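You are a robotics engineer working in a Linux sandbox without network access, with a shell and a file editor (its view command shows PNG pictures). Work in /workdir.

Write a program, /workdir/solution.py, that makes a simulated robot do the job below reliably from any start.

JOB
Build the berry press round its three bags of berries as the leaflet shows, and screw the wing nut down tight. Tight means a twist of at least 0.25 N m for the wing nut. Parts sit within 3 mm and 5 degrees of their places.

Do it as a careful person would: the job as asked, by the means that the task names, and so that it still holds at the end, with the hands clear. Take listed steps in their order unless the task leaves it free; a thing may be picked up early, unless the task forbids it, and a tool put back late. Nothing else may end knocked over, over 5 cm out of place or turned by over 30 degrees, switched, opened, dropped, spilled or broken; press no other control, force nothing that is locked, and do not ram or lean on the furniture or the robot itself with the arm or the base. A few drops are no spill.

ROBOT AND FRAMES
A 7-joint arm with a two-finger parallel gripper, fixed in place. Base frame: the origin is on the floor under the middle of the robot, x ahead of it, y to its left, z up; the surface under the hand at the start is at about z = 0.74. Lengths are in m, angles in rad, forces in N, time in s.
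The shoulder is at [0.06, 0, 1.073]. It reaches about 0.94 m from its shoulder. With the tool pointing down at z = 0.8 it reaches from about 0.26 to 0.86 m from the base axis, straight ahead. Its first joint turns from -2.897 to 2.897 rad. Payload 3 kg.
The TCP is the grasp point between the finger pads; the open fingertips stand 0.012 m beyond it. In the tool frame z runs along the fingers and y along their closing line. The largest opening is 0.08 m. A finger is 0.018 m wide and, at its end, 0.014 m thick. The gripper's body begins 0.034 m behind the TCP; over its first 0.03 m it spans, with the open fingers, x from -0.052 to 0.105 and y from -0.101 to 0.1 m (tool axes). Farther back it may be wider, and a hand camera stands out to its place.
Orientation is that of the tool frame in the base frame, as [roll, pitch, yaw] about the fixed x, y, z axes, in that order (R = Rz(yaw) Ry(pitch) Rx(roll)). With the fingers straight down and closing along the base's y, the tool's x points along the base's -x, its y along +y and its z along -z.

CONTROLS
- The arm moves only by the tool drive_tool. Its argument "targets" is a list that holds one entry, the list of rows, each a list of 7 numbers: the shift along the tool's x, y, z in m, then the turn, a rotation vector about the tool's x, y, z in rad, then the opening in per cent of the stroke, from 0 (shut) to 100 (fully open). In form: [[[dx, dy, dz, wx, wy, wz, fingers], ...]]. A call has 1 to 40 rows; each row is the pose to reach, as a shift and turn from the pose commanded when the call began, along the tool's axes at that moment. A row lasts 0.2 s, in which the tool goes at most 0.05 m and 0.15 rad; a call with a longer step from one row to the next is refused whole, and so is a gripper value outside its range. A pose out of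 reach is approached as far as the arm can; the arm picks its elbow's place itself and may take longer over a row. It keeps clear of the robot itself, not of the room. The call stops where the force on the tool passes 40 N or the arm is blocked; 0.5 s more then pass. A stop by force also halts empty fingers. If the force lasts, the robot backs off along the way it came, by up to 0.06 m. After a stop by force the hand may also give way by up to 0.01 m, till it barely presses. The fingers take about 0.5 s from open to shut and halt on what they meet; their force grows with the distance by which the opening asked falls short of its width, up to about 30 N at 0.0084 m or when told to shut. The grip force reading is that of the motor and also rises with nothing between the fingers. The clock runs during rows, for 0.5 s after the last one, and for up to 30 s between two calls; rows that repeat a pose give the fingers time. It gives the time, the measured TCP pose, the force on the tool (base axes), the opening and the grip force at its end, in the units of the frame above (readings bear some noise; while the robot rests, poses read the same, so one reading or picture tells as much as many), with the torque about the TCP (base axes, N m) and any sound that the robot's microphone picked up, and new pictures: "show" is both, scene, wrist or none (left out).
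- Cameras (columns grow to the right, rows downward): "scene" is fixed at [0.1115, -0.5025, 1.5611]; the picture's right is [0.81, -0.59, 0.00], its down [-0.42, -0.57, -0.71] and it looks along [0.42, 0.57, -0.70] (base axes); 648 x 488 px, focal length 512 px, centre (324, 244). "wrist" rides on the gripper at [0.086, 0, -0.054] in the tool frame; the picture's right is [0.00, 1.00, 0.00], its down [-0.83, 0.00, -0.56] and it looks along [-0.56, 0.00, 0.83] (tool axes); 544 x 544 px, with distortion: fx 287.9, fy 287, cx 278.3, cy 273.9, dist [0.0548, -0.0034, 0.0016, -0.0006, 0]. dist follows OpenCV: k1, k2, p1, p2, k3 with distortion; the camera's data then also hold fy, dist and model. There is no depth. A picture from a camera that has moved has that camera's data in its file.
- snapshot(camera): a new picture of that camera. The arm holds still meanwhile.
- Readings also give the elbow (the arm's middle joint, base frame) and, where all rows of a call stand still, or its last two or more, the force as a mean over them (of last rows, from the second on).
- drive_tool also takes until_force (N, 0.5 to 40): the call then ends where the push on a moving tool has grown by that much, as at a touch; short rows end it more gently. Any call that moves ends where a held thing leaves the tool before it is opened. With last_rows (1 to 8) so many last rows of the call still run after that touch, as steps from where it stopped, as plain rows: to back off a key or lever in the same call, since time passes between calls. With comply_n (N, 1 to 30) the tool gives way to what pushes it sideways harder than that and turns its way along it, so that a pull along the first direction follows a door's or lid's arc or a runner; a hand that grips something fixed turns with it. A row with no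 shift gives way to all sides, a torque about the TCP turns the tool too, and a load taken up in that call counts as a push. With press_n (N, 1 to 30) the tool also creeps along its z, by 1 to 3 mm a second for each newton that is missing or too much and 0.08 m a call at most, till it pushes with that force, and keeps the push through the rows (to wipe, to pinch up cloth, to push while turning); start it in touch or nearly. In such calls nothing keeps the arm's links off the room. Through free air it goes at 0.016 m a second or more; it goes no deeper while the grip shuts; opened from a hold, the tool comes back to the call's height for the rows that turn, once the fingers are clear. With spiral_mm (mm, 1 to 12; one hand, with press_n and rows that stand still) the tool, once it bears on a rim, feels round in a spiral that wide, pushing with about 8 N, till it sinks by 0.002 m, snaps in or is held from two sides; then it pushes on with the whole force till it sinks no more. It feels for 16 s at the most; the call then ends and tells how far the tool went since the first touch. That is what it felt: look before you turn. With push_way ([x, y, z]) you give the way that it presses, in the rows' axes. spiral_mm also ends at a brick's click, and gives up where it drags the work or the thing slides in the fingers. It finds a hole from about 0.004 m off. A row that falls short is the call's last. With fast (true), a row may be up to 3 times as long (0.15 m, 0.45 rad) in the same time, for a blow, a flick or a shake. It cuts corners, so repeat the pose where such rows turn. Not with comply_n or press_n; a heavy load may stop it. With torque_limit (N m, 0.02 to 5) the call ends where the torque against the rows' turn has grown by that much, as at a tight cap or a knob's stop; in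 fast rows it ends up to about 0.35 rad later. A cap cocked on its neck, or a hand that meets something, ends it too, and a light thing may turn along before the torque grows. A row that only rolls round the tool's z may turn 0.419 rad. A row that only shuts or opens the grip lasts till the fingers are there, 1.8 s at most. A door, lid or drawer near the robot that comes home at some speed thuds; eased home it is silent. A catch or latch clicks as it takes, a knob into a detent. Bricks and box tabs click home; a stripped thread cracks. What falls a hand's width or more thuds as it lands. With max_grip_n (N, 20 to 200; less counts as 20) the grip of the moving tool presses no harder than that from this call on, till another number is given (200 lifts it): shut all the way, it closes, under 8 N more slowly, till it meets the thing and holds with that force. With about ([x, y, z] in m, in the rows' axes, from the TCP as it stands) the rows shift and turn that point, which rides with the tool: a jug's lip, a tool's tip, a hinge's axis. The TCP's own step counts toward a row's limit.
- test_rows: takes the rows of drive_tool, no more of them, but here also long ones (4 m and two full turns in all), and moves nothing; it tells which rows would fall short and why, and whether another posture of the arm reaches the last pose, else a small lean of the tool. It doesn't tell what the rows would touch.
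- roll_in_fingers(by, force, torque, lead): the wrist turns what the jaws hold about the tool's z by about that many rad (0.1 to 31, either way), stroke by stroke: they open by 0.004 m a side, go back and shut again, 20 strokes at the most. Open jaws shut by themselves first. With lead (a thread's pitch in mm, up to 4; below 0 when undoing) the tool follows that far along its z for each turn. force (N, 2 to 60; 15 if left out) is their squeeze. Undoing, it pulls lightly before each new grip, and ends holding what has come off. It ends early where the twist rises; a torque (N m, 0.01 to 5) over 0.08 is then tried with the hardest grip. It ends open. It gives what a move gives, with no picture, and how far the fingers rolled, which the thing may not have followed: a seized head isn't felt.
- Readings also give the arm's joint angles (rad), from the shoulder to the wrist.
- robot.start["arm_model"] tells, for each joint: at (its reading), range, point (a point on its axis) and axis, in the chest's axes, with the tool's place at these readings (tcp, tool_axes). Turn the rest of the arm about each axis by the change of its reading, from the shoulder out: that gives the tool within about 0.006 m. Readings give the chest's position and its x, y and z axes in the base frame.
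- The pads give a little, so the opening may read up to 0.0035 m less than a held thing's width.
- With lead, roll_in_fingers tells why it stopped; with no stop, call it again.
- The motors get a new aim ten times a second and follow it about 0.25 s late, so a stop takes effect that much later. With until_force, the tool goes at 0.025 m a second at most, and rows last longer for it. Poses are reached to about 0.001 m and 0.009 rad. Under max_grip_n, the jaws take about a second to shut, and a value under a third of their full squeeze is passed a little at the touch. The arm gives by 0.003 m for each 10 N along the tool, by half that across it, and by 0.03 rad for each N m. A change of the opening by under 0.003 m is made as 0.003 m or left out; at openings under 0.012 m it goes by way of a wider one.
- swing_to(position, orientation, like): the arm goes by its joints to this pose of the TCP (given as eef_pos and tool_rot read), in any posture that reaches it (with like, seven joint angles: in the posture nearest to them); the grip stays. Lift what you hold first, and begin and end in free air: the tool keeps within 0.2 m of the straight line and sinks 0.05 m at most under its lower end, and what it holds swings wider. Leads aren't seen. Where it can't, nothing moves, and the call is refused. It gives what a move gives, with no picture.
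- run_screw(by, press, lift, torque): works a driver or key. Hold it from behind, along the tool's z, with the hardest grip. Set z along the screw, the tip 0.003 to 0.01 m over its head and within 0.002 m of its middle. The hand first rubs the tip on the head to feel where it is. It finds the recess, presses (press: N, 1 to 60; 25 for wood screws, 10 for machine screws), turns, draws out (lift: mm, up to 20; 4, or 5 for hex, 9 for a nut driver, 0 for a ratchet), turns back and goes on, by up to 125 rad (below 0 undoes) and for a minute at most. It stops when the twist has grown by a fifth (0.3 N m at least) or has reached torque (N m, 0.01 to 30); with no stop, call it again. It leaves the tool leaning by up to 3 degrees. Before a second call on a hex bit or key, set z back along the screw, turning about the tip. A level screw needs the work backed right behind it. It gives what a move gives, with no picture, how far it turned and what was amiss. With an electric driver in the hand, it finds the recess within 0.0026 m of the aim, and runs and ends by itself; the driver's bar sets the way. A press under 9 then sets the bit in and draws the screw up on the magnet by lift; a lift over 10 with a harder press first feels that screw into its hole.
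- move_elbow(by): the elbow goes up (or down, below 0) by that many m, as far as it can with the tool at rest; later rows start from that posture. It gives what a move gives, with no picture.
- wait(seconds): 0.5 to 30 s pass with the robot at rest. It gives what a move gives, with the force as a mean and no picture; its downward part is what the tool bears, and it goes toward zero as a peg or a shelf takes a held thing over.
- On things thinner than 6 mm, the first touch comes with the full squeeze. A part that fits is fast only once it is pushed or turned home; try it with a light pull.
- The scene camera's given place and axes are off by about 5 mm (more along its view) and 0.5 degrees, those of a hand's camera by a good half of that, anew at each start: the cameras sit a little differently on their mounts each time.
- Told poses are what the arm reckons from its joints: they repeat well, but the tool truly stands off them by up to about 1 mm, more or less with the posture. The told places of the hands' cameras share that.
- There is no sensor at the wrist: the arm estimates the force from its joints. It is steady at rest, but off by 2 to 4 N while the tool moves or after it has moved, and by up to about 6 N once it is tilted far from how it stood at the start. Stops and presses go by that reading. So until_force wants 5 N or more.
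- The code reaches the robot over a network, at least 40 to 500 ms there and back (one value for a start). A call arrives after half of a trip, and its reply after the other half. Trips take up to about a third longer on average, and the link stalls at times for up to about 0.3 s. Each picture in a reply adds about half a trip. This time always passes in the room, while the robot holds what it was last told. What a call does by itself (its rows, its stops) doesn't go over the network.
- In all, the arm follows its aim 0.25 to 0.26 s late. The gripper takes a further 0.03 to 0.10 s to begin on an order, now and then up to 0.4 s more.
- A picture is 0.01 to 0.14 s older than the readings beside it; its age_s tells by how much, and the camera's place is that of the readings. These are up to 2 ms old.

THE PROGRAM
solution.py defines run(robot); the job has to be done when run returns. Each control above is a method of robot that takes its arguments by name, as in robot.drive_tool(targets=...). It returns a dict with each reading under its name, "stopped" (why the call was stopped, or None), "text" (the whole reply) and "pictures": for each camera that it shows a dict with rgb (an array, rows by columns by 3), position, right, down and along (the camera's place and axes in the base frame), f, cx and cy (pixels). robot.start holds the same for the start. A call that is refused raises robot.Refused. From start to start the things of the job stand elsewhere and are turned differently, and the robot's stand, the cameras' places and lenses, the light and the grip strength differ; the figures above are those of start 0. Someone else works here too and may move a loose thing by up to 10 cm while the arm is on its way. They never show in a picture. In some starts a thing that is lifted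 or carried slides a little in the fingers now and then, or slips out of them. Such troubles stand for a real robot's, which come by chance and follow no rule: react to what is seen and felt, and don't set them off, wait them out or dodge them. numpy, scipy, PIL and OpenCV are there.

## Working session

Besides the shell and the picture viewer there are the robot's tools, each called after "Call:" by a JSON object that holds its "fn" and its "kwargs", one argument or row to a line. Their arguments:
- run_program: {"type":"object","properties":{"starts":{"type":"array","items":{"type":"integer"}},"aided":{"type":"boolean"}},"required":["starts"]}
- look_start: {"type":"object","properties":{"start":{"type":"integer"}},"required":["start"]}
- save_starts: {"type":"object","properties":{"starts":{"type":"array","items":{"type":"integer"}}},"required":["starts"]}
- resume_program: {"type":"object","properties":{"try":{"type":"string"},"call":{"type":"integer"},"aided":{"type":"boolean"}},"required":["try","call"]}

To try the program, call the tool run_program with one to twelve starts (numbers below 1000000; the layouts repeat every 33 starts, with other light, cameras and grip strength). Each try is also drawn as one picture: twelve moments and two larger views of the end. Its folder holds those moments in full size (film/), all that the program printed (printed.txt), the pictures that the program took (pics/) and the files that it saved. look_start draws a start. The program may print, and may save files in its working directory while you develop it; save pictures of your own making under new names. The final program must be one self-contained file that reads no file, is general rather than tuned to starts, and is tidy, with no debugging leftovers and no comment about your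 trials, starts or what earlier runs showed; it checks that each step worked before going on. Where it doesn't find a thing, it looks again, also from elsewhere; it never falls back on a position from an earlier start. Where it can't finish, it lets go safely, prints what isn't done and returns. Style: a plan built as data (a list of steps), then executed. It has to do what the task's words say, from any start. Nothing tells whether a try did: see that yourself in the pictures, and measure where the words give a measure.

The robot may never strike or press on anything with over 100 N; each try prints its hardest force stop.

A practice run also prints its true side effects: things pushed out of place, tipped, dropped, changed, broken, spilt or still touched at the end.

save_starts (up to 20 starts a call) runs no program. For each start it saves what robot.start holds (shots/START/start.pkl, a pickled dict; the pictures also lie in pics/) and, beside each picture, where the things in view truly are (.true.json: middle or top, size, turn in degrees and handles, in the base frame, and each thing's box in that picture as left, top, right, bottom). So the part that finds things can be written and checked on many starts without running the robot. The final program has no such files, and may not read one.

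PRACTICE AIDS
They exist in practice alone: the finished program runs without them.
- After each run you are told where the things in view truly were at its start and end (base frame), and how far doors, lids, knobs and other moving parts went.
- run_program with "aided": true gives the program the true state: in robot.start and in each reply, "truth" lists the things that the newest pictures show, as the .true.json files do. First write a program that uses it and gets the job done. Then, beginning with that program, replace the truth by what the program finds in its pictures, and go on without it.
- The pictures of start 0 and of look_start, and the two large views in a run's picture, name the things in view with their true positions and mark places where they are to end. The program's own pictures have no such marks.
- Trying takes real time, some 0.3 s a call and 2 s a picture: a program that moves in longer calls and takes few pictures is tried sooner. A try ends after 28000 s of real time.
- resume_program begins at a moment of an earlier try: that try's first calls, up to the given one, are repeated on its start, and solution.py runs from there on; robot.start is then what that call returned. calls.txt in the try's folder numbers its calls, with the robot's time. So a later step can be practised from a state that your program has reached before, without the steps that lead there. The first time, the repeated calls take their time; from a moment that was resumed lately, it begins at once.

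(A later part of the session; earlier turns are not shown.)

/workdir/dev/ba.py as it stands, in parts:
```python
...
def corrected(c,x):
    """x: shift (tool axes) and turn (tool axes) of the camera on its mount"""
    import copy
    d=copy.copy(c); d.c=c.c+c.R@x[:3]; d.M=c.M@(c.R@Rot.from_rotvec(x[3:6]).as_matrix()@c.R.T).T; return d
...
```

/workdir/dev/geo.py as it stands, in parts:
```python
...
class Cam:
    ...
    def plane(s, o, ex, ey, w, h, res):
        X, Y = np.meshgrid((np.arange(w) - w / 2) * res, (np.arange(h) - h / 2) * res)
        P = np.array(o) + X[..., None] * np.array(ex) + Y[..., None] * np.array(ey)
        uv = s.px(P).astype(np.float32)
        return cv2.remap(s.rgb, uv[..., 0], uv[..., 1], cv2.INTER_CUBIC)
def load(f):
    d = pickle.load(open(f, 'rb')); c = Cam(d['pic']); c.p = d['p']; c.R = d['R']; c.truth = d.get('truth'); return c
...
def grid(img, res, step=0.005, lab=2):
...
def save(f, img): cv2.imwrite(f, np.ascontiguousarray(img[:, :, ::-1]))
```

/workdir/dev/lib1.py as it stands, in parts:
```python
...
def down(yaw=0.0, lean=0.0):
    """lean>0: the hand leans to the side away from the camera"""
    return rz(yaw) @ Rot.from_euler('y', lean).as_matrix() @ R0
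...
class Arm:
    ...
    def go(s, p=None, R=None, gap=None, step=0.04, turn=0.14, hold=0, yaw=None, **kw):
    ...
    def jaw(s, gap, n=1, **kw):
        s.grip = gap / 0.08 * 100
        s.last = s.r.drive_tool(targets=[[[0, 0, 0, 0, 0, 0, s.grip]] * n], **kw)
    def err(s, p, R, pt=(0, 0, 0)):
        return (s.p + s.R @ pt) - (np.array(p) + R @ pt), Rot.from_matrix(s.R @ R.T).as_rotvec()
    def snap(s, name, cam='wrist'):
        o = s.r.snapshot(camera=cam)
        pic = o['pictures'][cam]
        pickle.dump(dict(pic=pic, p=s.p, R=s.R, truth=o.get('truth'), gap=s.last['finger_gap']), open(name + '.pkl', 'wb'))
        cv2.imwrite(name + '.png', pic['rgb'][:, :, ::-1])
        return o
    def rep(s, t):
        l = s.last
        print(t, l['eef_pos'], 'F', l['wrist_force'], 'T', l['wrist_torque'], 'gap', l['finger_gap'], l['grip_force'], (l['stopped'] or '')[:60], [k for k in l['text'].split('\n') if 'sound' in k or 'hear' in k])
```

View /workdir/tmp/m1.png

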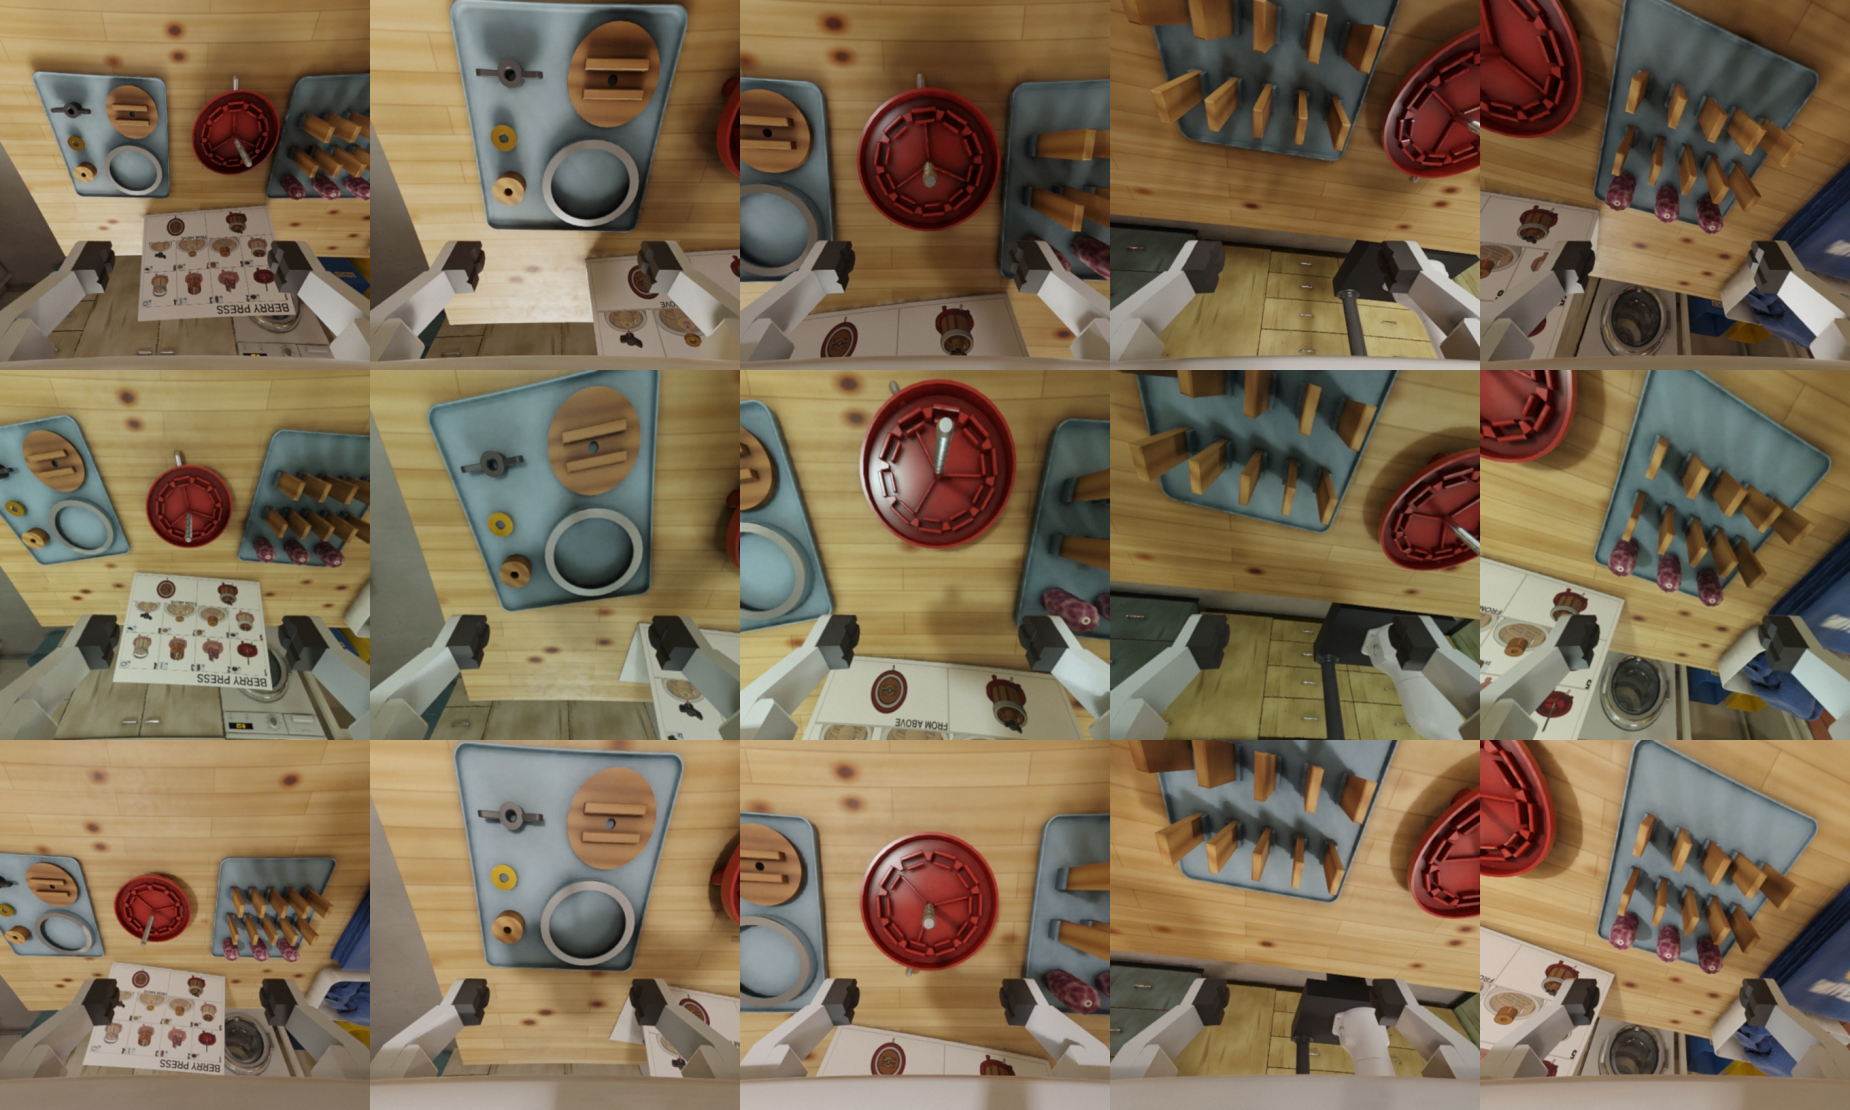

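```bash
cd /workdir/dev; cat > ../tmp/t1.py <<'E'
import sys; sys.path.insert(0,'/workdir/dev')
from ba import *
import json
ims=[]
for s in (6,19,24):
    c=load(f'/workdir/runs/010_start{s}/over.pkl')
    ims.append(grid(c.plane((0.6,0.2,0.742),[0,-1,0],[-1,0,0],620,440,0.002),0.002,0.05))
x=np.load('/workdir/tmp/x1.npy')
L=lambda r,n: corrected(load(f'/workdir/runs/00{r}_start0/{n}.pkl'),x)
a=math.radians(-5); u=np.array([math.cos(a),math.sin(a),0]); v=np.array([-u[1],u[0],0])
im2=[grid(L(4,'stave0').plane((0.625,0.405,0.7505),u,v,620,560,0.0006),0.0006,0.01)]
im2.append(grid(L(8,'st_d').plane((0.542,0.312,0.764),u,v,620,560,0.0002),0.0002,0.005))
a=math.radians(-1); u=np.array([math.cos(a),math.sin(a),0]); v=np.array([-u[1],u[0],0])
im2.append(grid(L(4,'parts0').plane((0.626,-0.242,0.7535),u,v,620,560,0.0006),0.0006,0.01))
save('/workdir/tmp/m1.png',np.vstack([np.hstack(ims),np.hstack(im2)]))
E
python3 ../tmp/t1.py
```

```text
(no output)
```

View /workdir/tmp/m1.png

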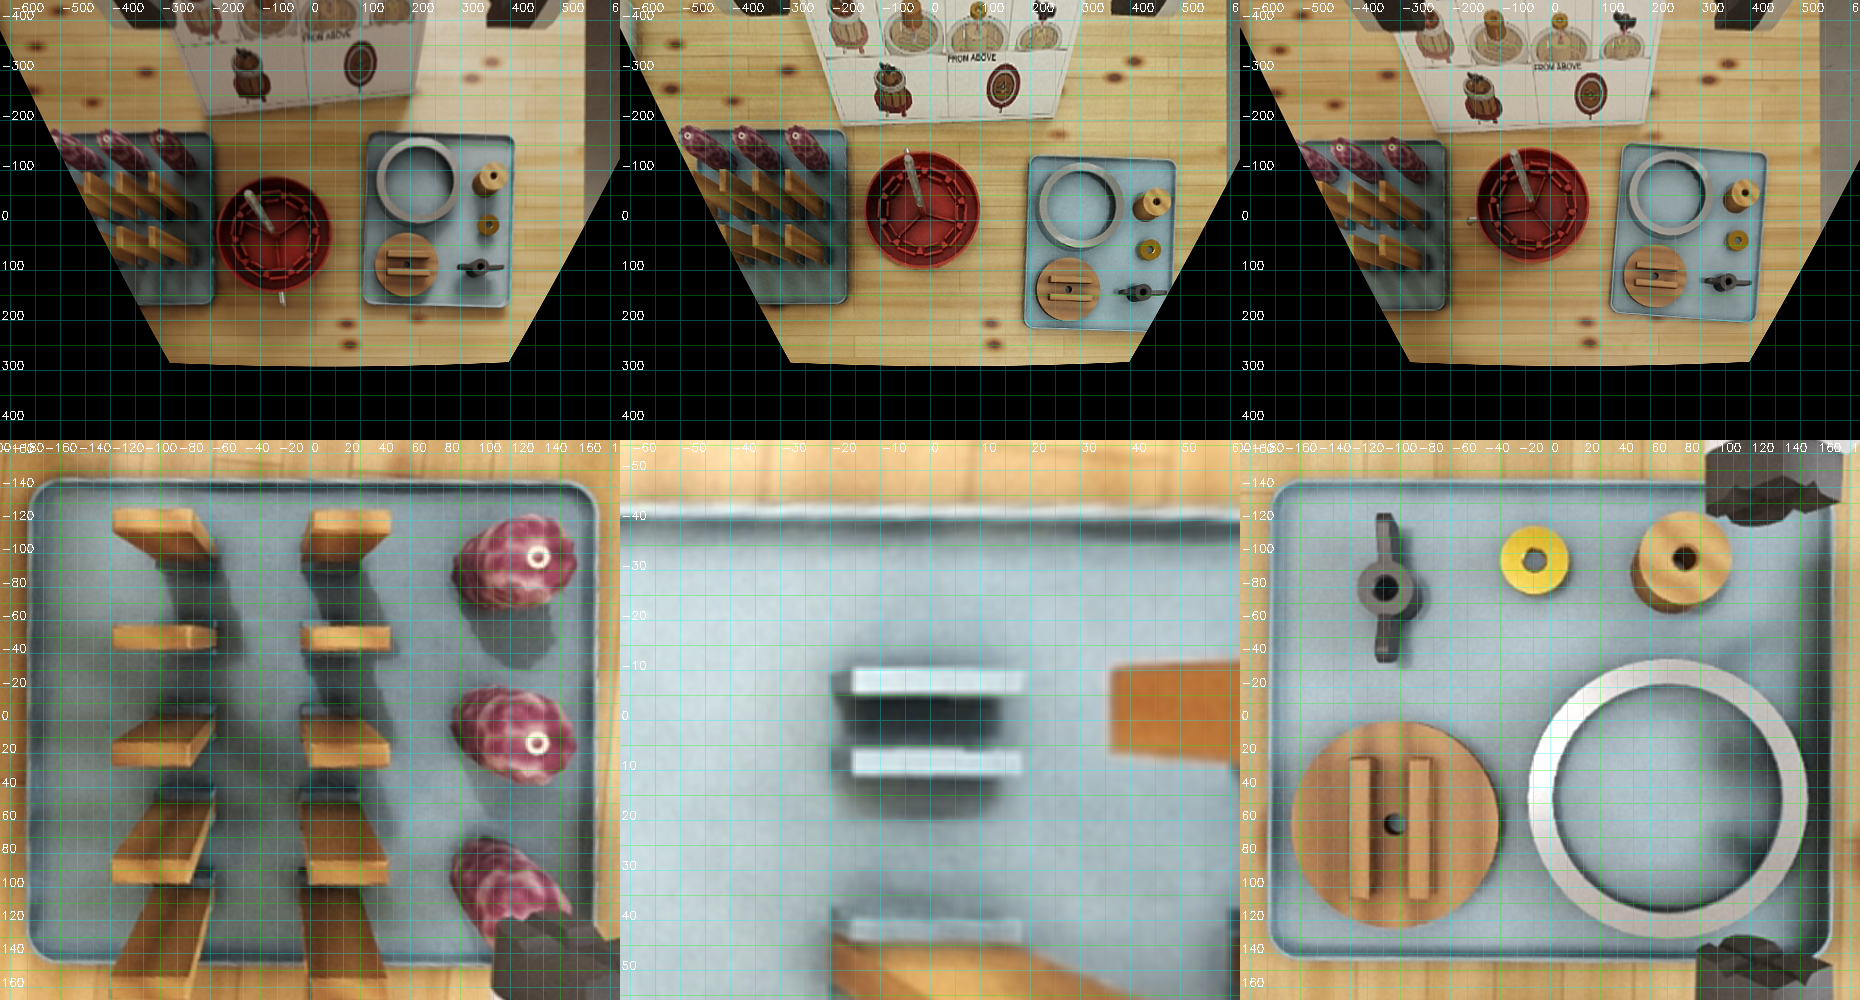

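```bash
cd /workdir && ls . dev tmp runs && cat dev/lib1.py && cat dev/geo.py
```

```text
.:
dev
pics
runs
shots
solution.py
start0
tmp

dev:
ba.py
e1.py
e2.py
e3.py
e4.py
e5.py
e6.py
geo.py
lib0.py
lib1.py

runs:
002_start1
004_start0
005_start0
006_start0
007_start0
008_start0
009_start0
010_start13
010_start14
010_start15
010_start19
010_start24
010_start29
010_start3
010_start6

tmp:
dump.py
dump2.py
h1.png
h2.png
h4.png
h5.png
h6.png
h7.png
m1.png
mont.py
t1.py
t2.py
t3.py
x0.npy
x1.npy
import math, pickle
import numpy as np
import cv2
from scipy.spatial.transform import Rotation as Rot
np.set_printoptions(precision=2, suppress=True, linewidth=170)
R0 = np.diag([-1.0, 1.0, -1.0])
def rz(a): return Rot.from_euler('z', a).as_matrix()
def down(yaw=0.0, lean=0.0):
    """lean>0: the hand leans to the side away from the camera"""
    return rz(yaw) @ Rot.from_euler('y', lean).as_matrix() @ R0
def split(R, near):
    z = -R[:, 2]; ax = np.cross([0, 0, 1.0], z); n = np.linalg.norm(ax)
    t = ax / n * math.atan2(n, z[2]) if n > 1e-9 else np.zeros(3)
    Q = Rot.from_rotvec(-t).as_matrix() @ R @ R0
    y = math.atan2(Q[1, 0], Q[0, 0])
    return t, near + (y - near + math.pi) % (2 * math.pi) - math.pi
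class Arm:
    def __init__(s, robot):
        s.r = robot; s.last = robot.start; s.grip = 100.0
        j = s.last['joint angles']; s.yaw = j[0] + j[2] - j[6]
    @property
    def p(s): return np.array(s.last['eef_pos'], float)
    @property
    def R(s): return Rot.from_euler('xyz', s.last['tool_rot']).as_matrix()
    @property
    def F(s): return np.array(s.last['wrist_force'], float)
    def go(s, p=None, R=None, gap=None, step=0.04, turn=0.14, hold=0, yaw=None, **kw):
        p0, Q = s.p, s.R
        p = p0 if p is None else np.array(p, float)
        R = Q if R is None else R
        if gap is not None: s.grip = gap / 0.08 * 100
        t0, y0 = split(Q, s.yaw); t1, y1 = split(R, math.atan2(p[1], p[0] - .06) + 0.785 if yaw is None else yaw)
        n = max(1, math.ceil(np.linalg.norm(p - p0) / step), math.ceil((abs(y1 - y0) + np.linalg.norm(t1 - t0)) / turn))
        if n > 22:
            f = 0.5; s.go(p0 + f * (p - p0), Rot.from_rotvec(t0 + f * (t1 - t0)).as_matrix() @ rz(y0 + f * (y1 - y0)) @ R0, step=step, turn=turn, yaw=y0 + f * (y1 - y0), **kw)
            if s.last['stopped']: return s.last
            return s.go(p, R, step=step, turn=turn, hold=hold, yaw=y1, **kw)
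        rows = []
        for k in range(1, n + 1):
            f = k / n
            Rk = Rot.from_rotvec(t0 + f * (t1 - t0)).as_matrix() @ rz(y0 + f * (y1 - y0)) @ R0
            rows.append([*map(float, Q.T @ (p - p0) * f), *map(float, Rot.from_matrix(Q.T @ Rk).as_rotvec()), float(s.grip)])
        rows += [rows[-1]] * hold
        s.last = s.r.drive_tool(targets=[rows], **kw); s.yaw = y1
        return s.last
    def jaw(s, gap, n=1, **kw):
        s.grip = gap / 0.08 * 100
        s.last = s.r.drive_tool(targets=[[[0, 0, 0, 0, 0, 0, s.grip]] * n], **kw)
    def err(s, p, R, pt=(0, 0, 0)):
        return (s.p + s.R @ pt) - (np.array(p) + R @ pt), Rot.from_matrix(s.R @ R.T).as_rotvec()
    def snap(s, name, cam='wrist'):
        o = s.r.snapshot(camera=cam)
        pic = o['pictures'][cam]
        pickle.dump(dict(pic=pic, p=s.p, R=s.R, truth=o.get('truth'), gap=s.last['finger_gap']), open(name + '.pkl', 'wb'))
        cv2.imwrite(name + '.png', pic['rgb'][:, :, ::-1])
        return o
    def rep(s, t):
        l = s.last
        print(t, l['eef_pos'], 'F', l['wrist_force'], 'T', l['wrist_torque'], 'gap', l['finger_gap'], l['grip_force'], (l['stopped'] or '')[:60], [k for k in l['text'].split('\n') if 'sound' in k or 'hear' in k])
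import numpy as np, cv2, pickle, math
class Cam:
    def __init__(s, pic):
        s.rgb = pic['rgb']; s.c = np.array(pic['position'], float)
        M = np.array([pic['right'], pic['down'], pic['along']], float)
        u, _, vt = np.linalg.svd(M); s.M = u @ vt
        s.K = np.array([[pic['f'], 0, pic['cx']], [0, pic.get('fy', pic['f']), pic['cy']], [0, 0, 1.0]])
        s.d = np.array(pic.get('dist', np.zeros(5)), float)
    def px(s, P):
        P = np.asarray(P, float); q = (P - s.c) @ s.M.T
        x, y = q[..., 0] / q[..., 2], q[..., 1] / q[..., 2]
        k1, k2, p1, p2, k3 = s.d; r = x * x + y * y
        g = 1 + r * (k1 + r * (k2 + r * k3))
        xd = x * g + 2 * p1 * x * y + p2 * (r + 2 * x * x); yd = y * g + p1 * (r + 2 * y * y) + 2 * p2 * x * y
        return np.stack([s.K[0, 0] * xd + s.K[0, 2], s.K[1, 1] * yd + s.K[1, 2]], -1)
    def ray(s, uv):
        uv = np.asarray(uv, float)
        n = cv2.undistortPoints(uv.reshape(-1, 1, 2), s.K, s.d).reshape(-1, 2)
        return (np.c_[n, np.ones(len(n))] @ s.M).reshape(uv.shape[:-1] + (3,))
    def at(s, uv, z):
        r = s.ray(uv); return s.c + r * ((z - s.c[2]) / r[..., 2])[..., None]
    def plane(s, o, ex, ey, w, h, res):
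        X, Y = np.meshgrid((np.arange(w) - w / 2) * res, (np.arange(h) - h / 2) * res)
        P = np.array(o) + X[..., None] * np.array(ex) + Y[..., None] * np.array(ey)
        uv = s.px(P).astype(np.float32)
        return cv2.remap(s.rgb, uv[..., 0], uv[..., 1], cv2.INTER_CUBIC)
def load(f):
    d = pickle.load(open(f, 'rb')); c = Cam(d['pic']); c.p = d['p']; c.R = d['R']; c.truth = d.get('truth'); return c
def tri(cams, uvs):
    A = np.zeros((3, 3)); b = np.zeros(3)
    for c, uv in zip(cams, uvs):
        r = c.ray(np.array(uv, float)); r /= np.linalg.norm(r); Q = np.eye(3) - np.outer(r, r); A += Q; b += Q @ c.c
    P = np.linalg.solve(A, b)
    return P, [np.round(c.px(P) - uv, 1) for c, uv in zip(cams, uvs)]
def grid(img, res, step=0.005, lab=2):
    img = img.copy(); h, w = img.shape[:2]; o = img.copy(); n = int(max(w, h) * res / step)
    for k in range(-n, n + 1):
        x = int(round(w / 2 + k * step / res)); y = int(round(h / 2 + k * step / res))
        col = (0, 255, 255) if k % lab == 0 else (0, 255, 0)
        cv2.line(o, (x, 0), (x, h), col, 1); cv2.line(o, (0, y), (w, y), col, 1)
    img = cv2.addWeighted(img, 0.72, o, 0.28, 0)
    for k in range(-n, n + 1):
        if k % lab == 0:
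            x = int(round(w / 2 + k * step / res)); y = int(round(h / 2 + k * step / res))
            cv2.putText(img, '%d' % round(k * step * 1000), (x + 1, 11), 0, 0.38, (255, 255, 255), 1)
            cv2.putText(img, '%d' % round(k * step * 1000), (1, y - 1), 0, 0.38, (255, 255, 255), 1)
    return img
def save(f, img): cv2.imwrite(f, np.ascontiguousarray(img[:, :, ::-1]))
```

View /workdir/start0/pics/000_scene.png

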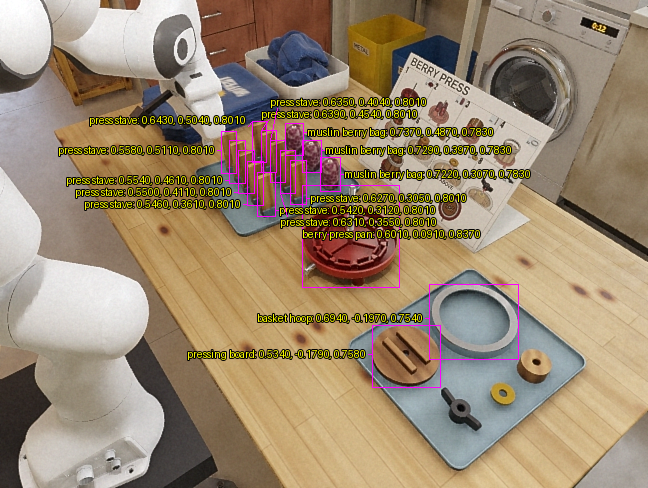

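```bash
cd /workdir && cat dev/e5.py; echo ------; cat tmp/t3.py; echo -----; cat dev/e6.py; cat tmp/mont.py; tail -5 runs/008_start0/calls.txt | cut -c1-300
```

```text
def run(robot):
    a = Arm(robot)
    a.go([0.55,0.1,1.0],down(0.5),hold=2)
    p0,Q=a.p,a.R; j0=np.array(a.last['joint angles'])
    def raw(v,n=1,hold=0):
        v=np.array(v,float)/1000
        a.last=robot.drive_tool(targets=[[[*map(float,v*(k+1)/n),100.0] for k in range(n)]+[[*map(float,v),100.0]]*hold])
    def show(t,cmd):
        print(t,'cmd',cmd,'got',np.round(1000*Q.T@(a.p-p0),1),np.round(1000*Rot.from_matrix(Q.T@a.R).as_rotvec(),0),np.round(1000*(np.array(a.last['joint angles'])-j0)).astype(int))
    cmd=np.zeros(6)
    for ax,st in ((0,0.5),(1,0.5),(5,3),(3,3)):
        for sg in (0,1,1,1,1,-1,-1,-1,-1):
            v=np.zeros(6); v[ax]=sg*st; cmd+=v; raw(v); show(ax,cmd[ax])
    for k in range(3):
        for sg in (-1,1):
            v=np.zeros(6); v[2]=sg*20; cmd+=v; raw(v,4); show('z',cmd[2])
    for k in range(4):
        v=np.zeros(6); v[2]=2; cmd+=v; raw(v,2,3); show('z',cmd[2])
    a.last=robot.wait(seconds=3); show('wait',0)
------
import sys; sys.path.insert(0,'/workdir/dev')
from ba import *
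import copy
from scipy.ndimage import map_coordinates, gaussian_filter1d
np.set_printoptions(precision=2,suppress=True,linewidth=170)
R='/workdir/runs/006_start0/'
cs=[load(R+f'cal{i}.pkl') for i in range(9)]+[load(f'/workdir/runs/005_start0/pan{i}.pkl') for i in (0,1,2,3,4,7)]+[load('/workdir/runs/004_start0/pan1.pkl')]
if len(sys.argv)>1:
    mt=np.mean([c.R.T@(c.c-c.p) for c in cs[:5]],0); MR=cs[0].M@cs[0].R
    for c in cs: c.c=c.p+c.R@mt; c.M=MR@c.R.T
names='x y yaw Rrim zrim Rin zs r1 r2 r3 r4 w1 w2 wt zw rtip ztip'.split()
g0=np.array([615.5,92,math.radians(185)*1000,104,797,100,792,60.5,64.5,75.5,80,13,16.5,17.5,792,4.5,934])/1000
def model(g):
    x,y,yaw,Rr,zr,Ri,zs,r1,r2,r3,r4,w1,w2,wt,zw,rt,zt=g
    P=[];T=[];L=[]
    def circ(r,z,n,l):
        a=np.arange(n)*2*np.pi/n; P.append(np.c_[r*np.cos(a),r*np.sin(a),a*0+z]); T.append(np.c_[-np.sin(a),np.cos(a),a*0]); L.extend([l]*n)
    def seg(a,b,z,n,l,k):
        c,s=math.cos(k*np.pi/5),math.sin(k*np.pi/5); Q=np.array([[c,s],[-s,c]]); a=np.array(a)@Q; b=np.array(b)@Q
        t=(np.arange(n)+.5)/n; P.append(np.c_[a+t[:,None]*(b-a),t*0+z]); d=(b-a)/np.linalg.norm(b-a); T.append(np.tile([*d,0],(n,1))); L.extend([l]*n)
    circ(Rr,zr,200,0); circ(Ri,zr,100,1); circ(rt,zt,16,8)
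    for k in range(10):
        for j,(r,w) in enumerate(((r1,w1),(r2,w1),(r3,w2),(r4,w2))): seg((r,-w*.8),(r,w*.8),zs,5,2+j,k)
        seg((.066,wt),(.074,wt),zw,4,6,k); seg((.066,-wt),(.074,-wt),zw,4,6,k)
    P=np.vstack(P);T=np.vstack(T); Q=Rot.from_euler('z',yaw).as_matrix()
    return P@Q.T+[x,y,0],T@Q.T,np.array(L)
def search(c,P,T,rng):
    u=c.px(P); t=c.px(P+T*1e-4)-u; t/=np.linalg.norm(t,axis=1)[:,None]; n=np.c_[t[:,1],-t[:,0]]
    s=np.arange(-rng-1.5,rng+1.51,0.25); G=(u[:,None]+s[None,:,None]*n[:,None]).astype(np.float32)
    pr=sum(cv2.remap(c.f,(G[...,0]+k*t[:,:1]).astype(np.float32),(G[...,1]+k*t[:,1:]).astype(np.float32),cv2.INTER_CUBIC) for k in(-1,0,1))/3
    gr=np.linalg.norm(gaussian_filter1d(pr,2,axis=1,order=1),axis=2)*4
    pk=(gr[:,1:-1]>gr[:,:-2])&(gr[:,1:-1]>=gr[:,2:])&(abs(s[1:-1])<=rng)
    sc=np.where(pk,gr[:,1:-1]*np.exp(-.5*(s[1:-1]/rng)**2),0); k=sc.argmax(1)+1; i=np.arange(len(u))
    a,b,d=gr[i,k-1],gr[i,k],gr[i,k+1]; o=s[k]+.25*.5*(a-d)/np.minimum(a-2*b+d,-1e-9)
    ok=(sc.max(1)>6)&(u.min(1)>6)&(u.max(1)<538)&(u[:,1]<355)
    return u+o[:,None]*n,n,ok
for c in cs: c.f=c.rgb.astype(np.float32)
x=np.r_[np.load('/workdir/tmp/x0.npy'),g0]
for it,rng in enumerate((4,3,2,1.5,1.5,1.5)):
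    P,T,L=model(x[6:]); S=[search(corrected(c,x),P,T,rng) for c in cs]
    if it<2: S=[(u,n,ok&(L==0)) for u,n,ok in S]
    def f(z):
        P,_,_=model(z[6:]); return np.concatenate([((corrected(c,z).px(P)-u)*n).sum(1)[ok] for c,(u,n,ok) in zip(cs,S)]+[(z[6:]-g0)*30,z[:6]*30])
    o=least_squares(f,x,loss='cauchy',f_scale=0.4,x_scale=0.001); x=o.x
    print(x[:6]*1000,np.median(abs(o.fun)),len(o.fun))
print({n:round(float(v)*1000,2) for n,v in zip(names,x[6:])}); print(np.sqrt(np.diag(np.linalg.inv(o.jac.T@o.jac)))*300)
P,T,L=model(x[6:])
for c,(u,n,ok) in zip(cs,S):
    def f1(d): return ((corrected(c,x).px(P+[d[0],d[1],d[2]])-u)*n).sum(1)[ok]
    print(least_squares(f1,np.zeros(3),loss='cauchy',f_scale=.4,x_scale=.001).x*1000,end=' ')
np.save('/workdir/tmp/x1.npy',x)
c=corrected(cs[-1],x); u,n,ok=S[-1]; rr=((c.px(P)-u)*n).sum(1)[:200]; F=abs(np.fft.rfft(np.where(ok[:200],np.clip(rr,-1,1),0))); print(np.argsort(-F)[:5],np.sort(-F)[:5]/100)
-----
def run(robot):
    a = Arm(robot); rad=math.radians
    a.go([a.p[0],a.p[1],max(a.p[2],1.08)]); a.go([0.47,0.15,1.2],down(),hold=1); o=a.snap('over')
    T={}
    for t in robot.start['truth']+o['truth']: T.setdefault(t['name'],[]).append(t)
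    pan=T['berry press pan'][0]; y=rad(pan['yaw'])
    c=np.array([*pan['centre'][:2],0])+0.015*np.array([-math.sin(y),math.cos(y),0])
    h=np.array([*T['basket hoop'][0]['centre'][:2],0]); b=np.mean([t['centre'] for t in T['muslin berry bag']],0)*[1,1,0]
    a.go(h+[-0.07,-0.05,1.0],down(0,0.15),hold=1); a.snap('parts'); a.rep('parts')
    a.go(c+[0,0,1.03],down())
    for k,(yaw,r,z,lean) in enumerate([(-85,0.01,0.99,0),(0,0.03,1.0,0.4),(0,-0.03,0.98,-0.15),(90,0.01,0.99,0.2),(180,0.01,0.99,0)]):
        y=rad(yaw)
        a.go(c+[r*math.cos(y),r*math.sin(y),z],down(y,lean),hold=1); a.snap('cal%d'%k)
    a.go(b+[-0.17,-0.05,1.03],down(rad(190),-0.1),hold=1); a.snap('tray180'); a.rep('t180')
    a.go(b+[-0.15,-0.05,1.03],down(rad(20),0),hold=1); a.snap('tray0'); a.rep('t0')
import cv2, numpy as np, sys
def mont(files, cols, out, scale=1.0):
    ims=[cv2.imread(f) for f in files]
    ims=[cv2.resize(i,None,fx=scale,fy=scale,interpolation=cv2.INTER_AREA if scale<1 else cv2.INTER_CUBIC) for i in ims]
    h=max(i.shape[0] for i in ims); w=max(i.shape[1] for i in ims)
    rows=(len(ims)+cols-1)//cols
    M=np.zeros((rows*h,cols*w,3),np.uint8)
    for k,i in enumerate(ims):
        M[k//cols*h:k//cols*h+i.shape[0],k%cols*w:k%cols*w+i.shape[1]]=i
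    cv2.imwrite(out,M)
if __name__=='__main__':
    mont(sys.argv[4:],int(sys.argv[2]),sys.argv[1],float(sys.argv[3]))
73 113.4 s drive_tool
74 114.2 s drive_tool
75 115.0 s drive_tool
76 115.8 s drive_tool
77 115.9 s snapshot
```

```bash
cd /workdir && ls runs/008_start0 runs/010_start14 runs/009_start0; python tmp/mont.py tmp/m1.png 2 1.0 runs/008_start0/st_b.png runs/008_start0/st_c.png runs/008_start0/st_d.png runs/008_start0/st_e.png; cat dev/e4.py
```

```text
runs/008_start0:
bag0_a.pkl
bag0_a.png
bag0_b.pkl
bag0_b.png
bag0_c.pkl
bag0_c.png
bag0_d.pkl
bag0_d.png
bag1_a.pkl
bag1_a.png
bag1_b.pkl
bag1_b.png
bag1_c.pkl
bag1_c.png
bag1_d.pkl
bag1_d.png
bag2_a.pkl
bag2_a.png
bag2_b.pkl
bag2_b.png
bag2_c.pkl
bag2_c.png
bag2_d.pkl
bag2_d.png
bags.pkl
bags.png
calls.txt
film
film.png
pics
printed.txt
solution.py
st_a.pkl
st_a.png
st_b.pkl
st_b.png
st_c.pkl
st_c.png
st_d.pkl
st_d.png
st_e.pkl
st_e.png

runs/009_start0:
calls.txt
film
film.png
pics
printed.txt
solution.py

runs/010_start14:
cal0.pkl
cal0.png
cal1.pkl
cal1.png
cal2.pkl
cal2.png
cal3.pkl
cal3.png
cal4.pkl
cal4.png
calls.txt
film
film.png
over.pkl
over.png
parts.pkl
parts.png
pics
printed.txt
solution.py
tray0.pkl
tray0.png
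tray180.pkl
tray180.png
def run(robot):
    a = Arm(robot)
    c=np.array([0.6171,0.0914,0]); sp=3.2258; rad=math.radians
    bags=[(0.722,0.307),(0.729,0.397),(0.737,0.487)]
    for k,(b,beta,lean) in enumerate(zip(bags,(sp+math.pi,sp+rad(60),sp-rad(60)),(12,12,20))):
        R=down(rad(178),rad(lean)); 
        a.go([b[0]-0.03,b[1]-0.02,0.95],R,gap=0.07); a.snap('bag%d_a'%k)
        a.go([b[0],b[1],0.87],R); a.go([b[0],b[1],0.813],R,until_force=8); a.rep('at bag'); print(a.last['joint angles'])
        if k==0:
            for g in (0.054,0.05,0.047,0.044,0.04): a.jaw(g,2); a.rep('close %g'%g)
        else: a.jaw(0.04 if k==1 else 0.0,2); a.rep('close')
        a.go([b[0],b[1],0.95],R); a.rep('lifted'); a.snap('bag%d_b'%k)
        R=down(beta,rad(lean)); u=np.array([math.cos(beta),math.sin(beta),0]); p=c+u*0.034
        a.go([0.62,0.25,1.03]); a.go(p+[0,0,1.03],R); a.go(p+[0,0,0.88],R,hold=1); print(a.last['joint angles']); a.snap('bag%d_c'%k)
        a.go(p+[0,0,0.835],R,until_force=5,step=0.003); a.rep('down')
        a.jaw(0.058,2); a.rep('open'); a.go(p+u*0.01+[0,0,0.97],R); a.snap('bag%d_d'%k)
    a.go(c+[0.03,0,1.0],down()); a.snap('bags')
    a.go([0.542,0.312,0.93],down(rad(-5)),gap=0.03); a.snap('st_a')
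    for i in range(4):
        a.go([0.542,0.312,0.87],down(rad(-5))); print('err',*[e*1000 for e in a.err([0.542,0.312,0.87],down(rad(-5)))])
    a.snap('st_b')
    a.go([0.542,0.312,0.86],down(rad(-5))); a.jaw(0,2); a.rep('stave'); a.snap('st_c')
    a.go([0.542,0.312,0.9],down(rad(-5)),step=0.01); a.rep('lift'); a.go([0.542,0.312,1.0]); a.snap('st_d')
    beta=sp-rad(72); u=np.array([math.cos(beta),math.sin(beta),0]); p=c+u*0.0697; R=down(beta-math.pi/2)
    a.go(p+[0,0,1.0],R)
    for i in range(6):
        a.go(p+[0,0,0.913],R); print('err',*[e*1000 for e in a.err(p+[0,0,0.913],R,(0,0,0.116))])
    a.snap('st_e')
```

View /workdir/tmp/m1.png

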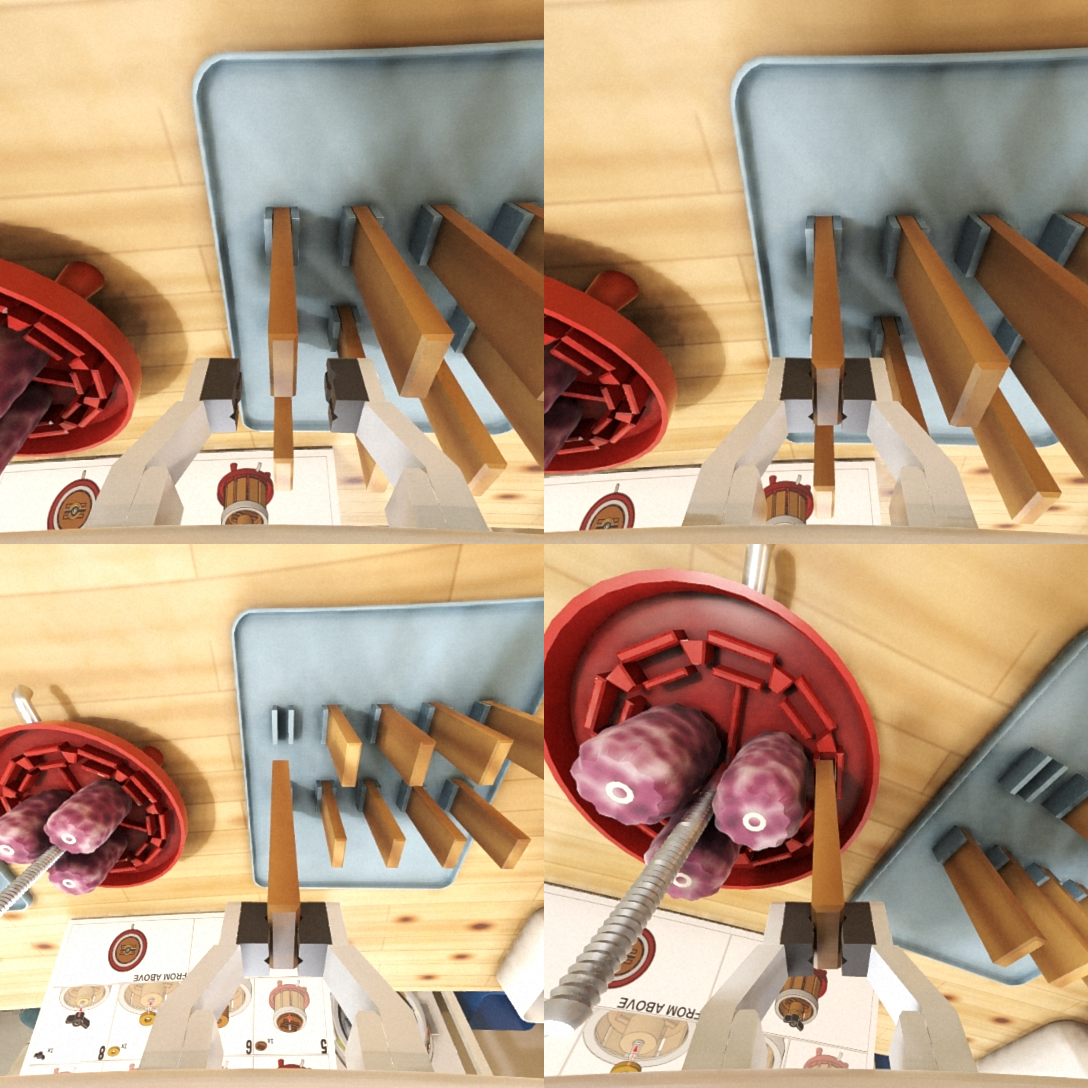

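```bash
cd /workdir && cat > dev/e7.py <<'E'
def run(robot):
    a = Arm(robot) if 'joint angles' in robot.start else None
    a.grip=0
    c=np.array([0.6171,0.0914,0]); sp=3.2258; rad=math.radians
    beta=sp-rad(72); u=np.array([math.cos(beta),math.sin(beta),0]); p=c+u*0.0697; R=down(beta-math.pi/2)
    a.rep('start')
    def foot(p,R,L=0.116): return a.err(p,R,(0,0,L))[0]
    def servo(p,R):
        for i in range(3):
            e=foot(p,R); print('  e',e*1000)
            if np.hypot(e[0],e[1])<0.0003: break
            a.go(a.p-e*[1,1,0]+[0,0,0.004]); e=foot(p,R); a.go(a.p-e)
    servo(p+[0,0,0.913],R)
    a.go(a.p*[1,1,0]+[0,0,0.9015],until_force=5,step=0.002); a.rep('in'); print(foot(p,R)*1000); a.snap('in0')
    a.jaw(0.022,2); a.rep('open'); a.snap('rel0')
    a.go(a.p+[0,0,0.06]); a.snap('up0')
    st=[(0.546,0.361),(0.550,0.411),(0.554,0.461),(0.558,0.511),(0.627,0.305),(0.631,0.355)]
    for k,(s,j,off) in enumerate(zip(st,(-1,0,-3,-4,-5,-6),((1,0),(2,0),(0,1),(0,2),(-1,0),(-2,0)))):
        Rs=down(rad(-5)); a.go([*s,1.0],Rs,gap=0.026); a.go([*s,0.88],Rs); a.go([*s,0.859],Rs,step=0.01); a.jaw(0,2)
        pg,Rg=a.p,a.R
        a.go(a.p+[0,0,0.03],step=0.01); a.go(a.p*[1,1,0]+[0,0,1.06]); a.snap('held%d'%k)
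        beta=sp+rad(36)*j; u=np.array([math.cos(beta),math.sin(beta),0]); v=np.array([-u[1],u[0],0]); p=c+u*(0.0697+off[0]/1000)+v*off[1]/1000; R=down(beta-math.pi/2)
        a.go(p+[0,0,1.06],R); a.go(p+[0,0,0.93],R); a.go(p+[0,0,0.912],R)
        servo(p+[0,0,0.912],R); a.snap('hov%d'%k)
        a.go(a.p*[1,1,0]+[0,0,0.9015],until_force=5,step=0.002); a.rep('in %s'%(off,)); print(foot(p,R)*1000); a.snap('in%d'%(k+1))
        a.jaw(0.022,2); a.rep('open'); a.snap('rel%d'%(k+1))
        a.go(a.p+[0,0,0.06]); o=a.snap('up%d'%(k+1))
    print([ (t['name'],t.get('centre')) for t in o['truth']])
E
cat dev/lib1.py dev/e7.py > solution.py
```

```text
(no output)
```

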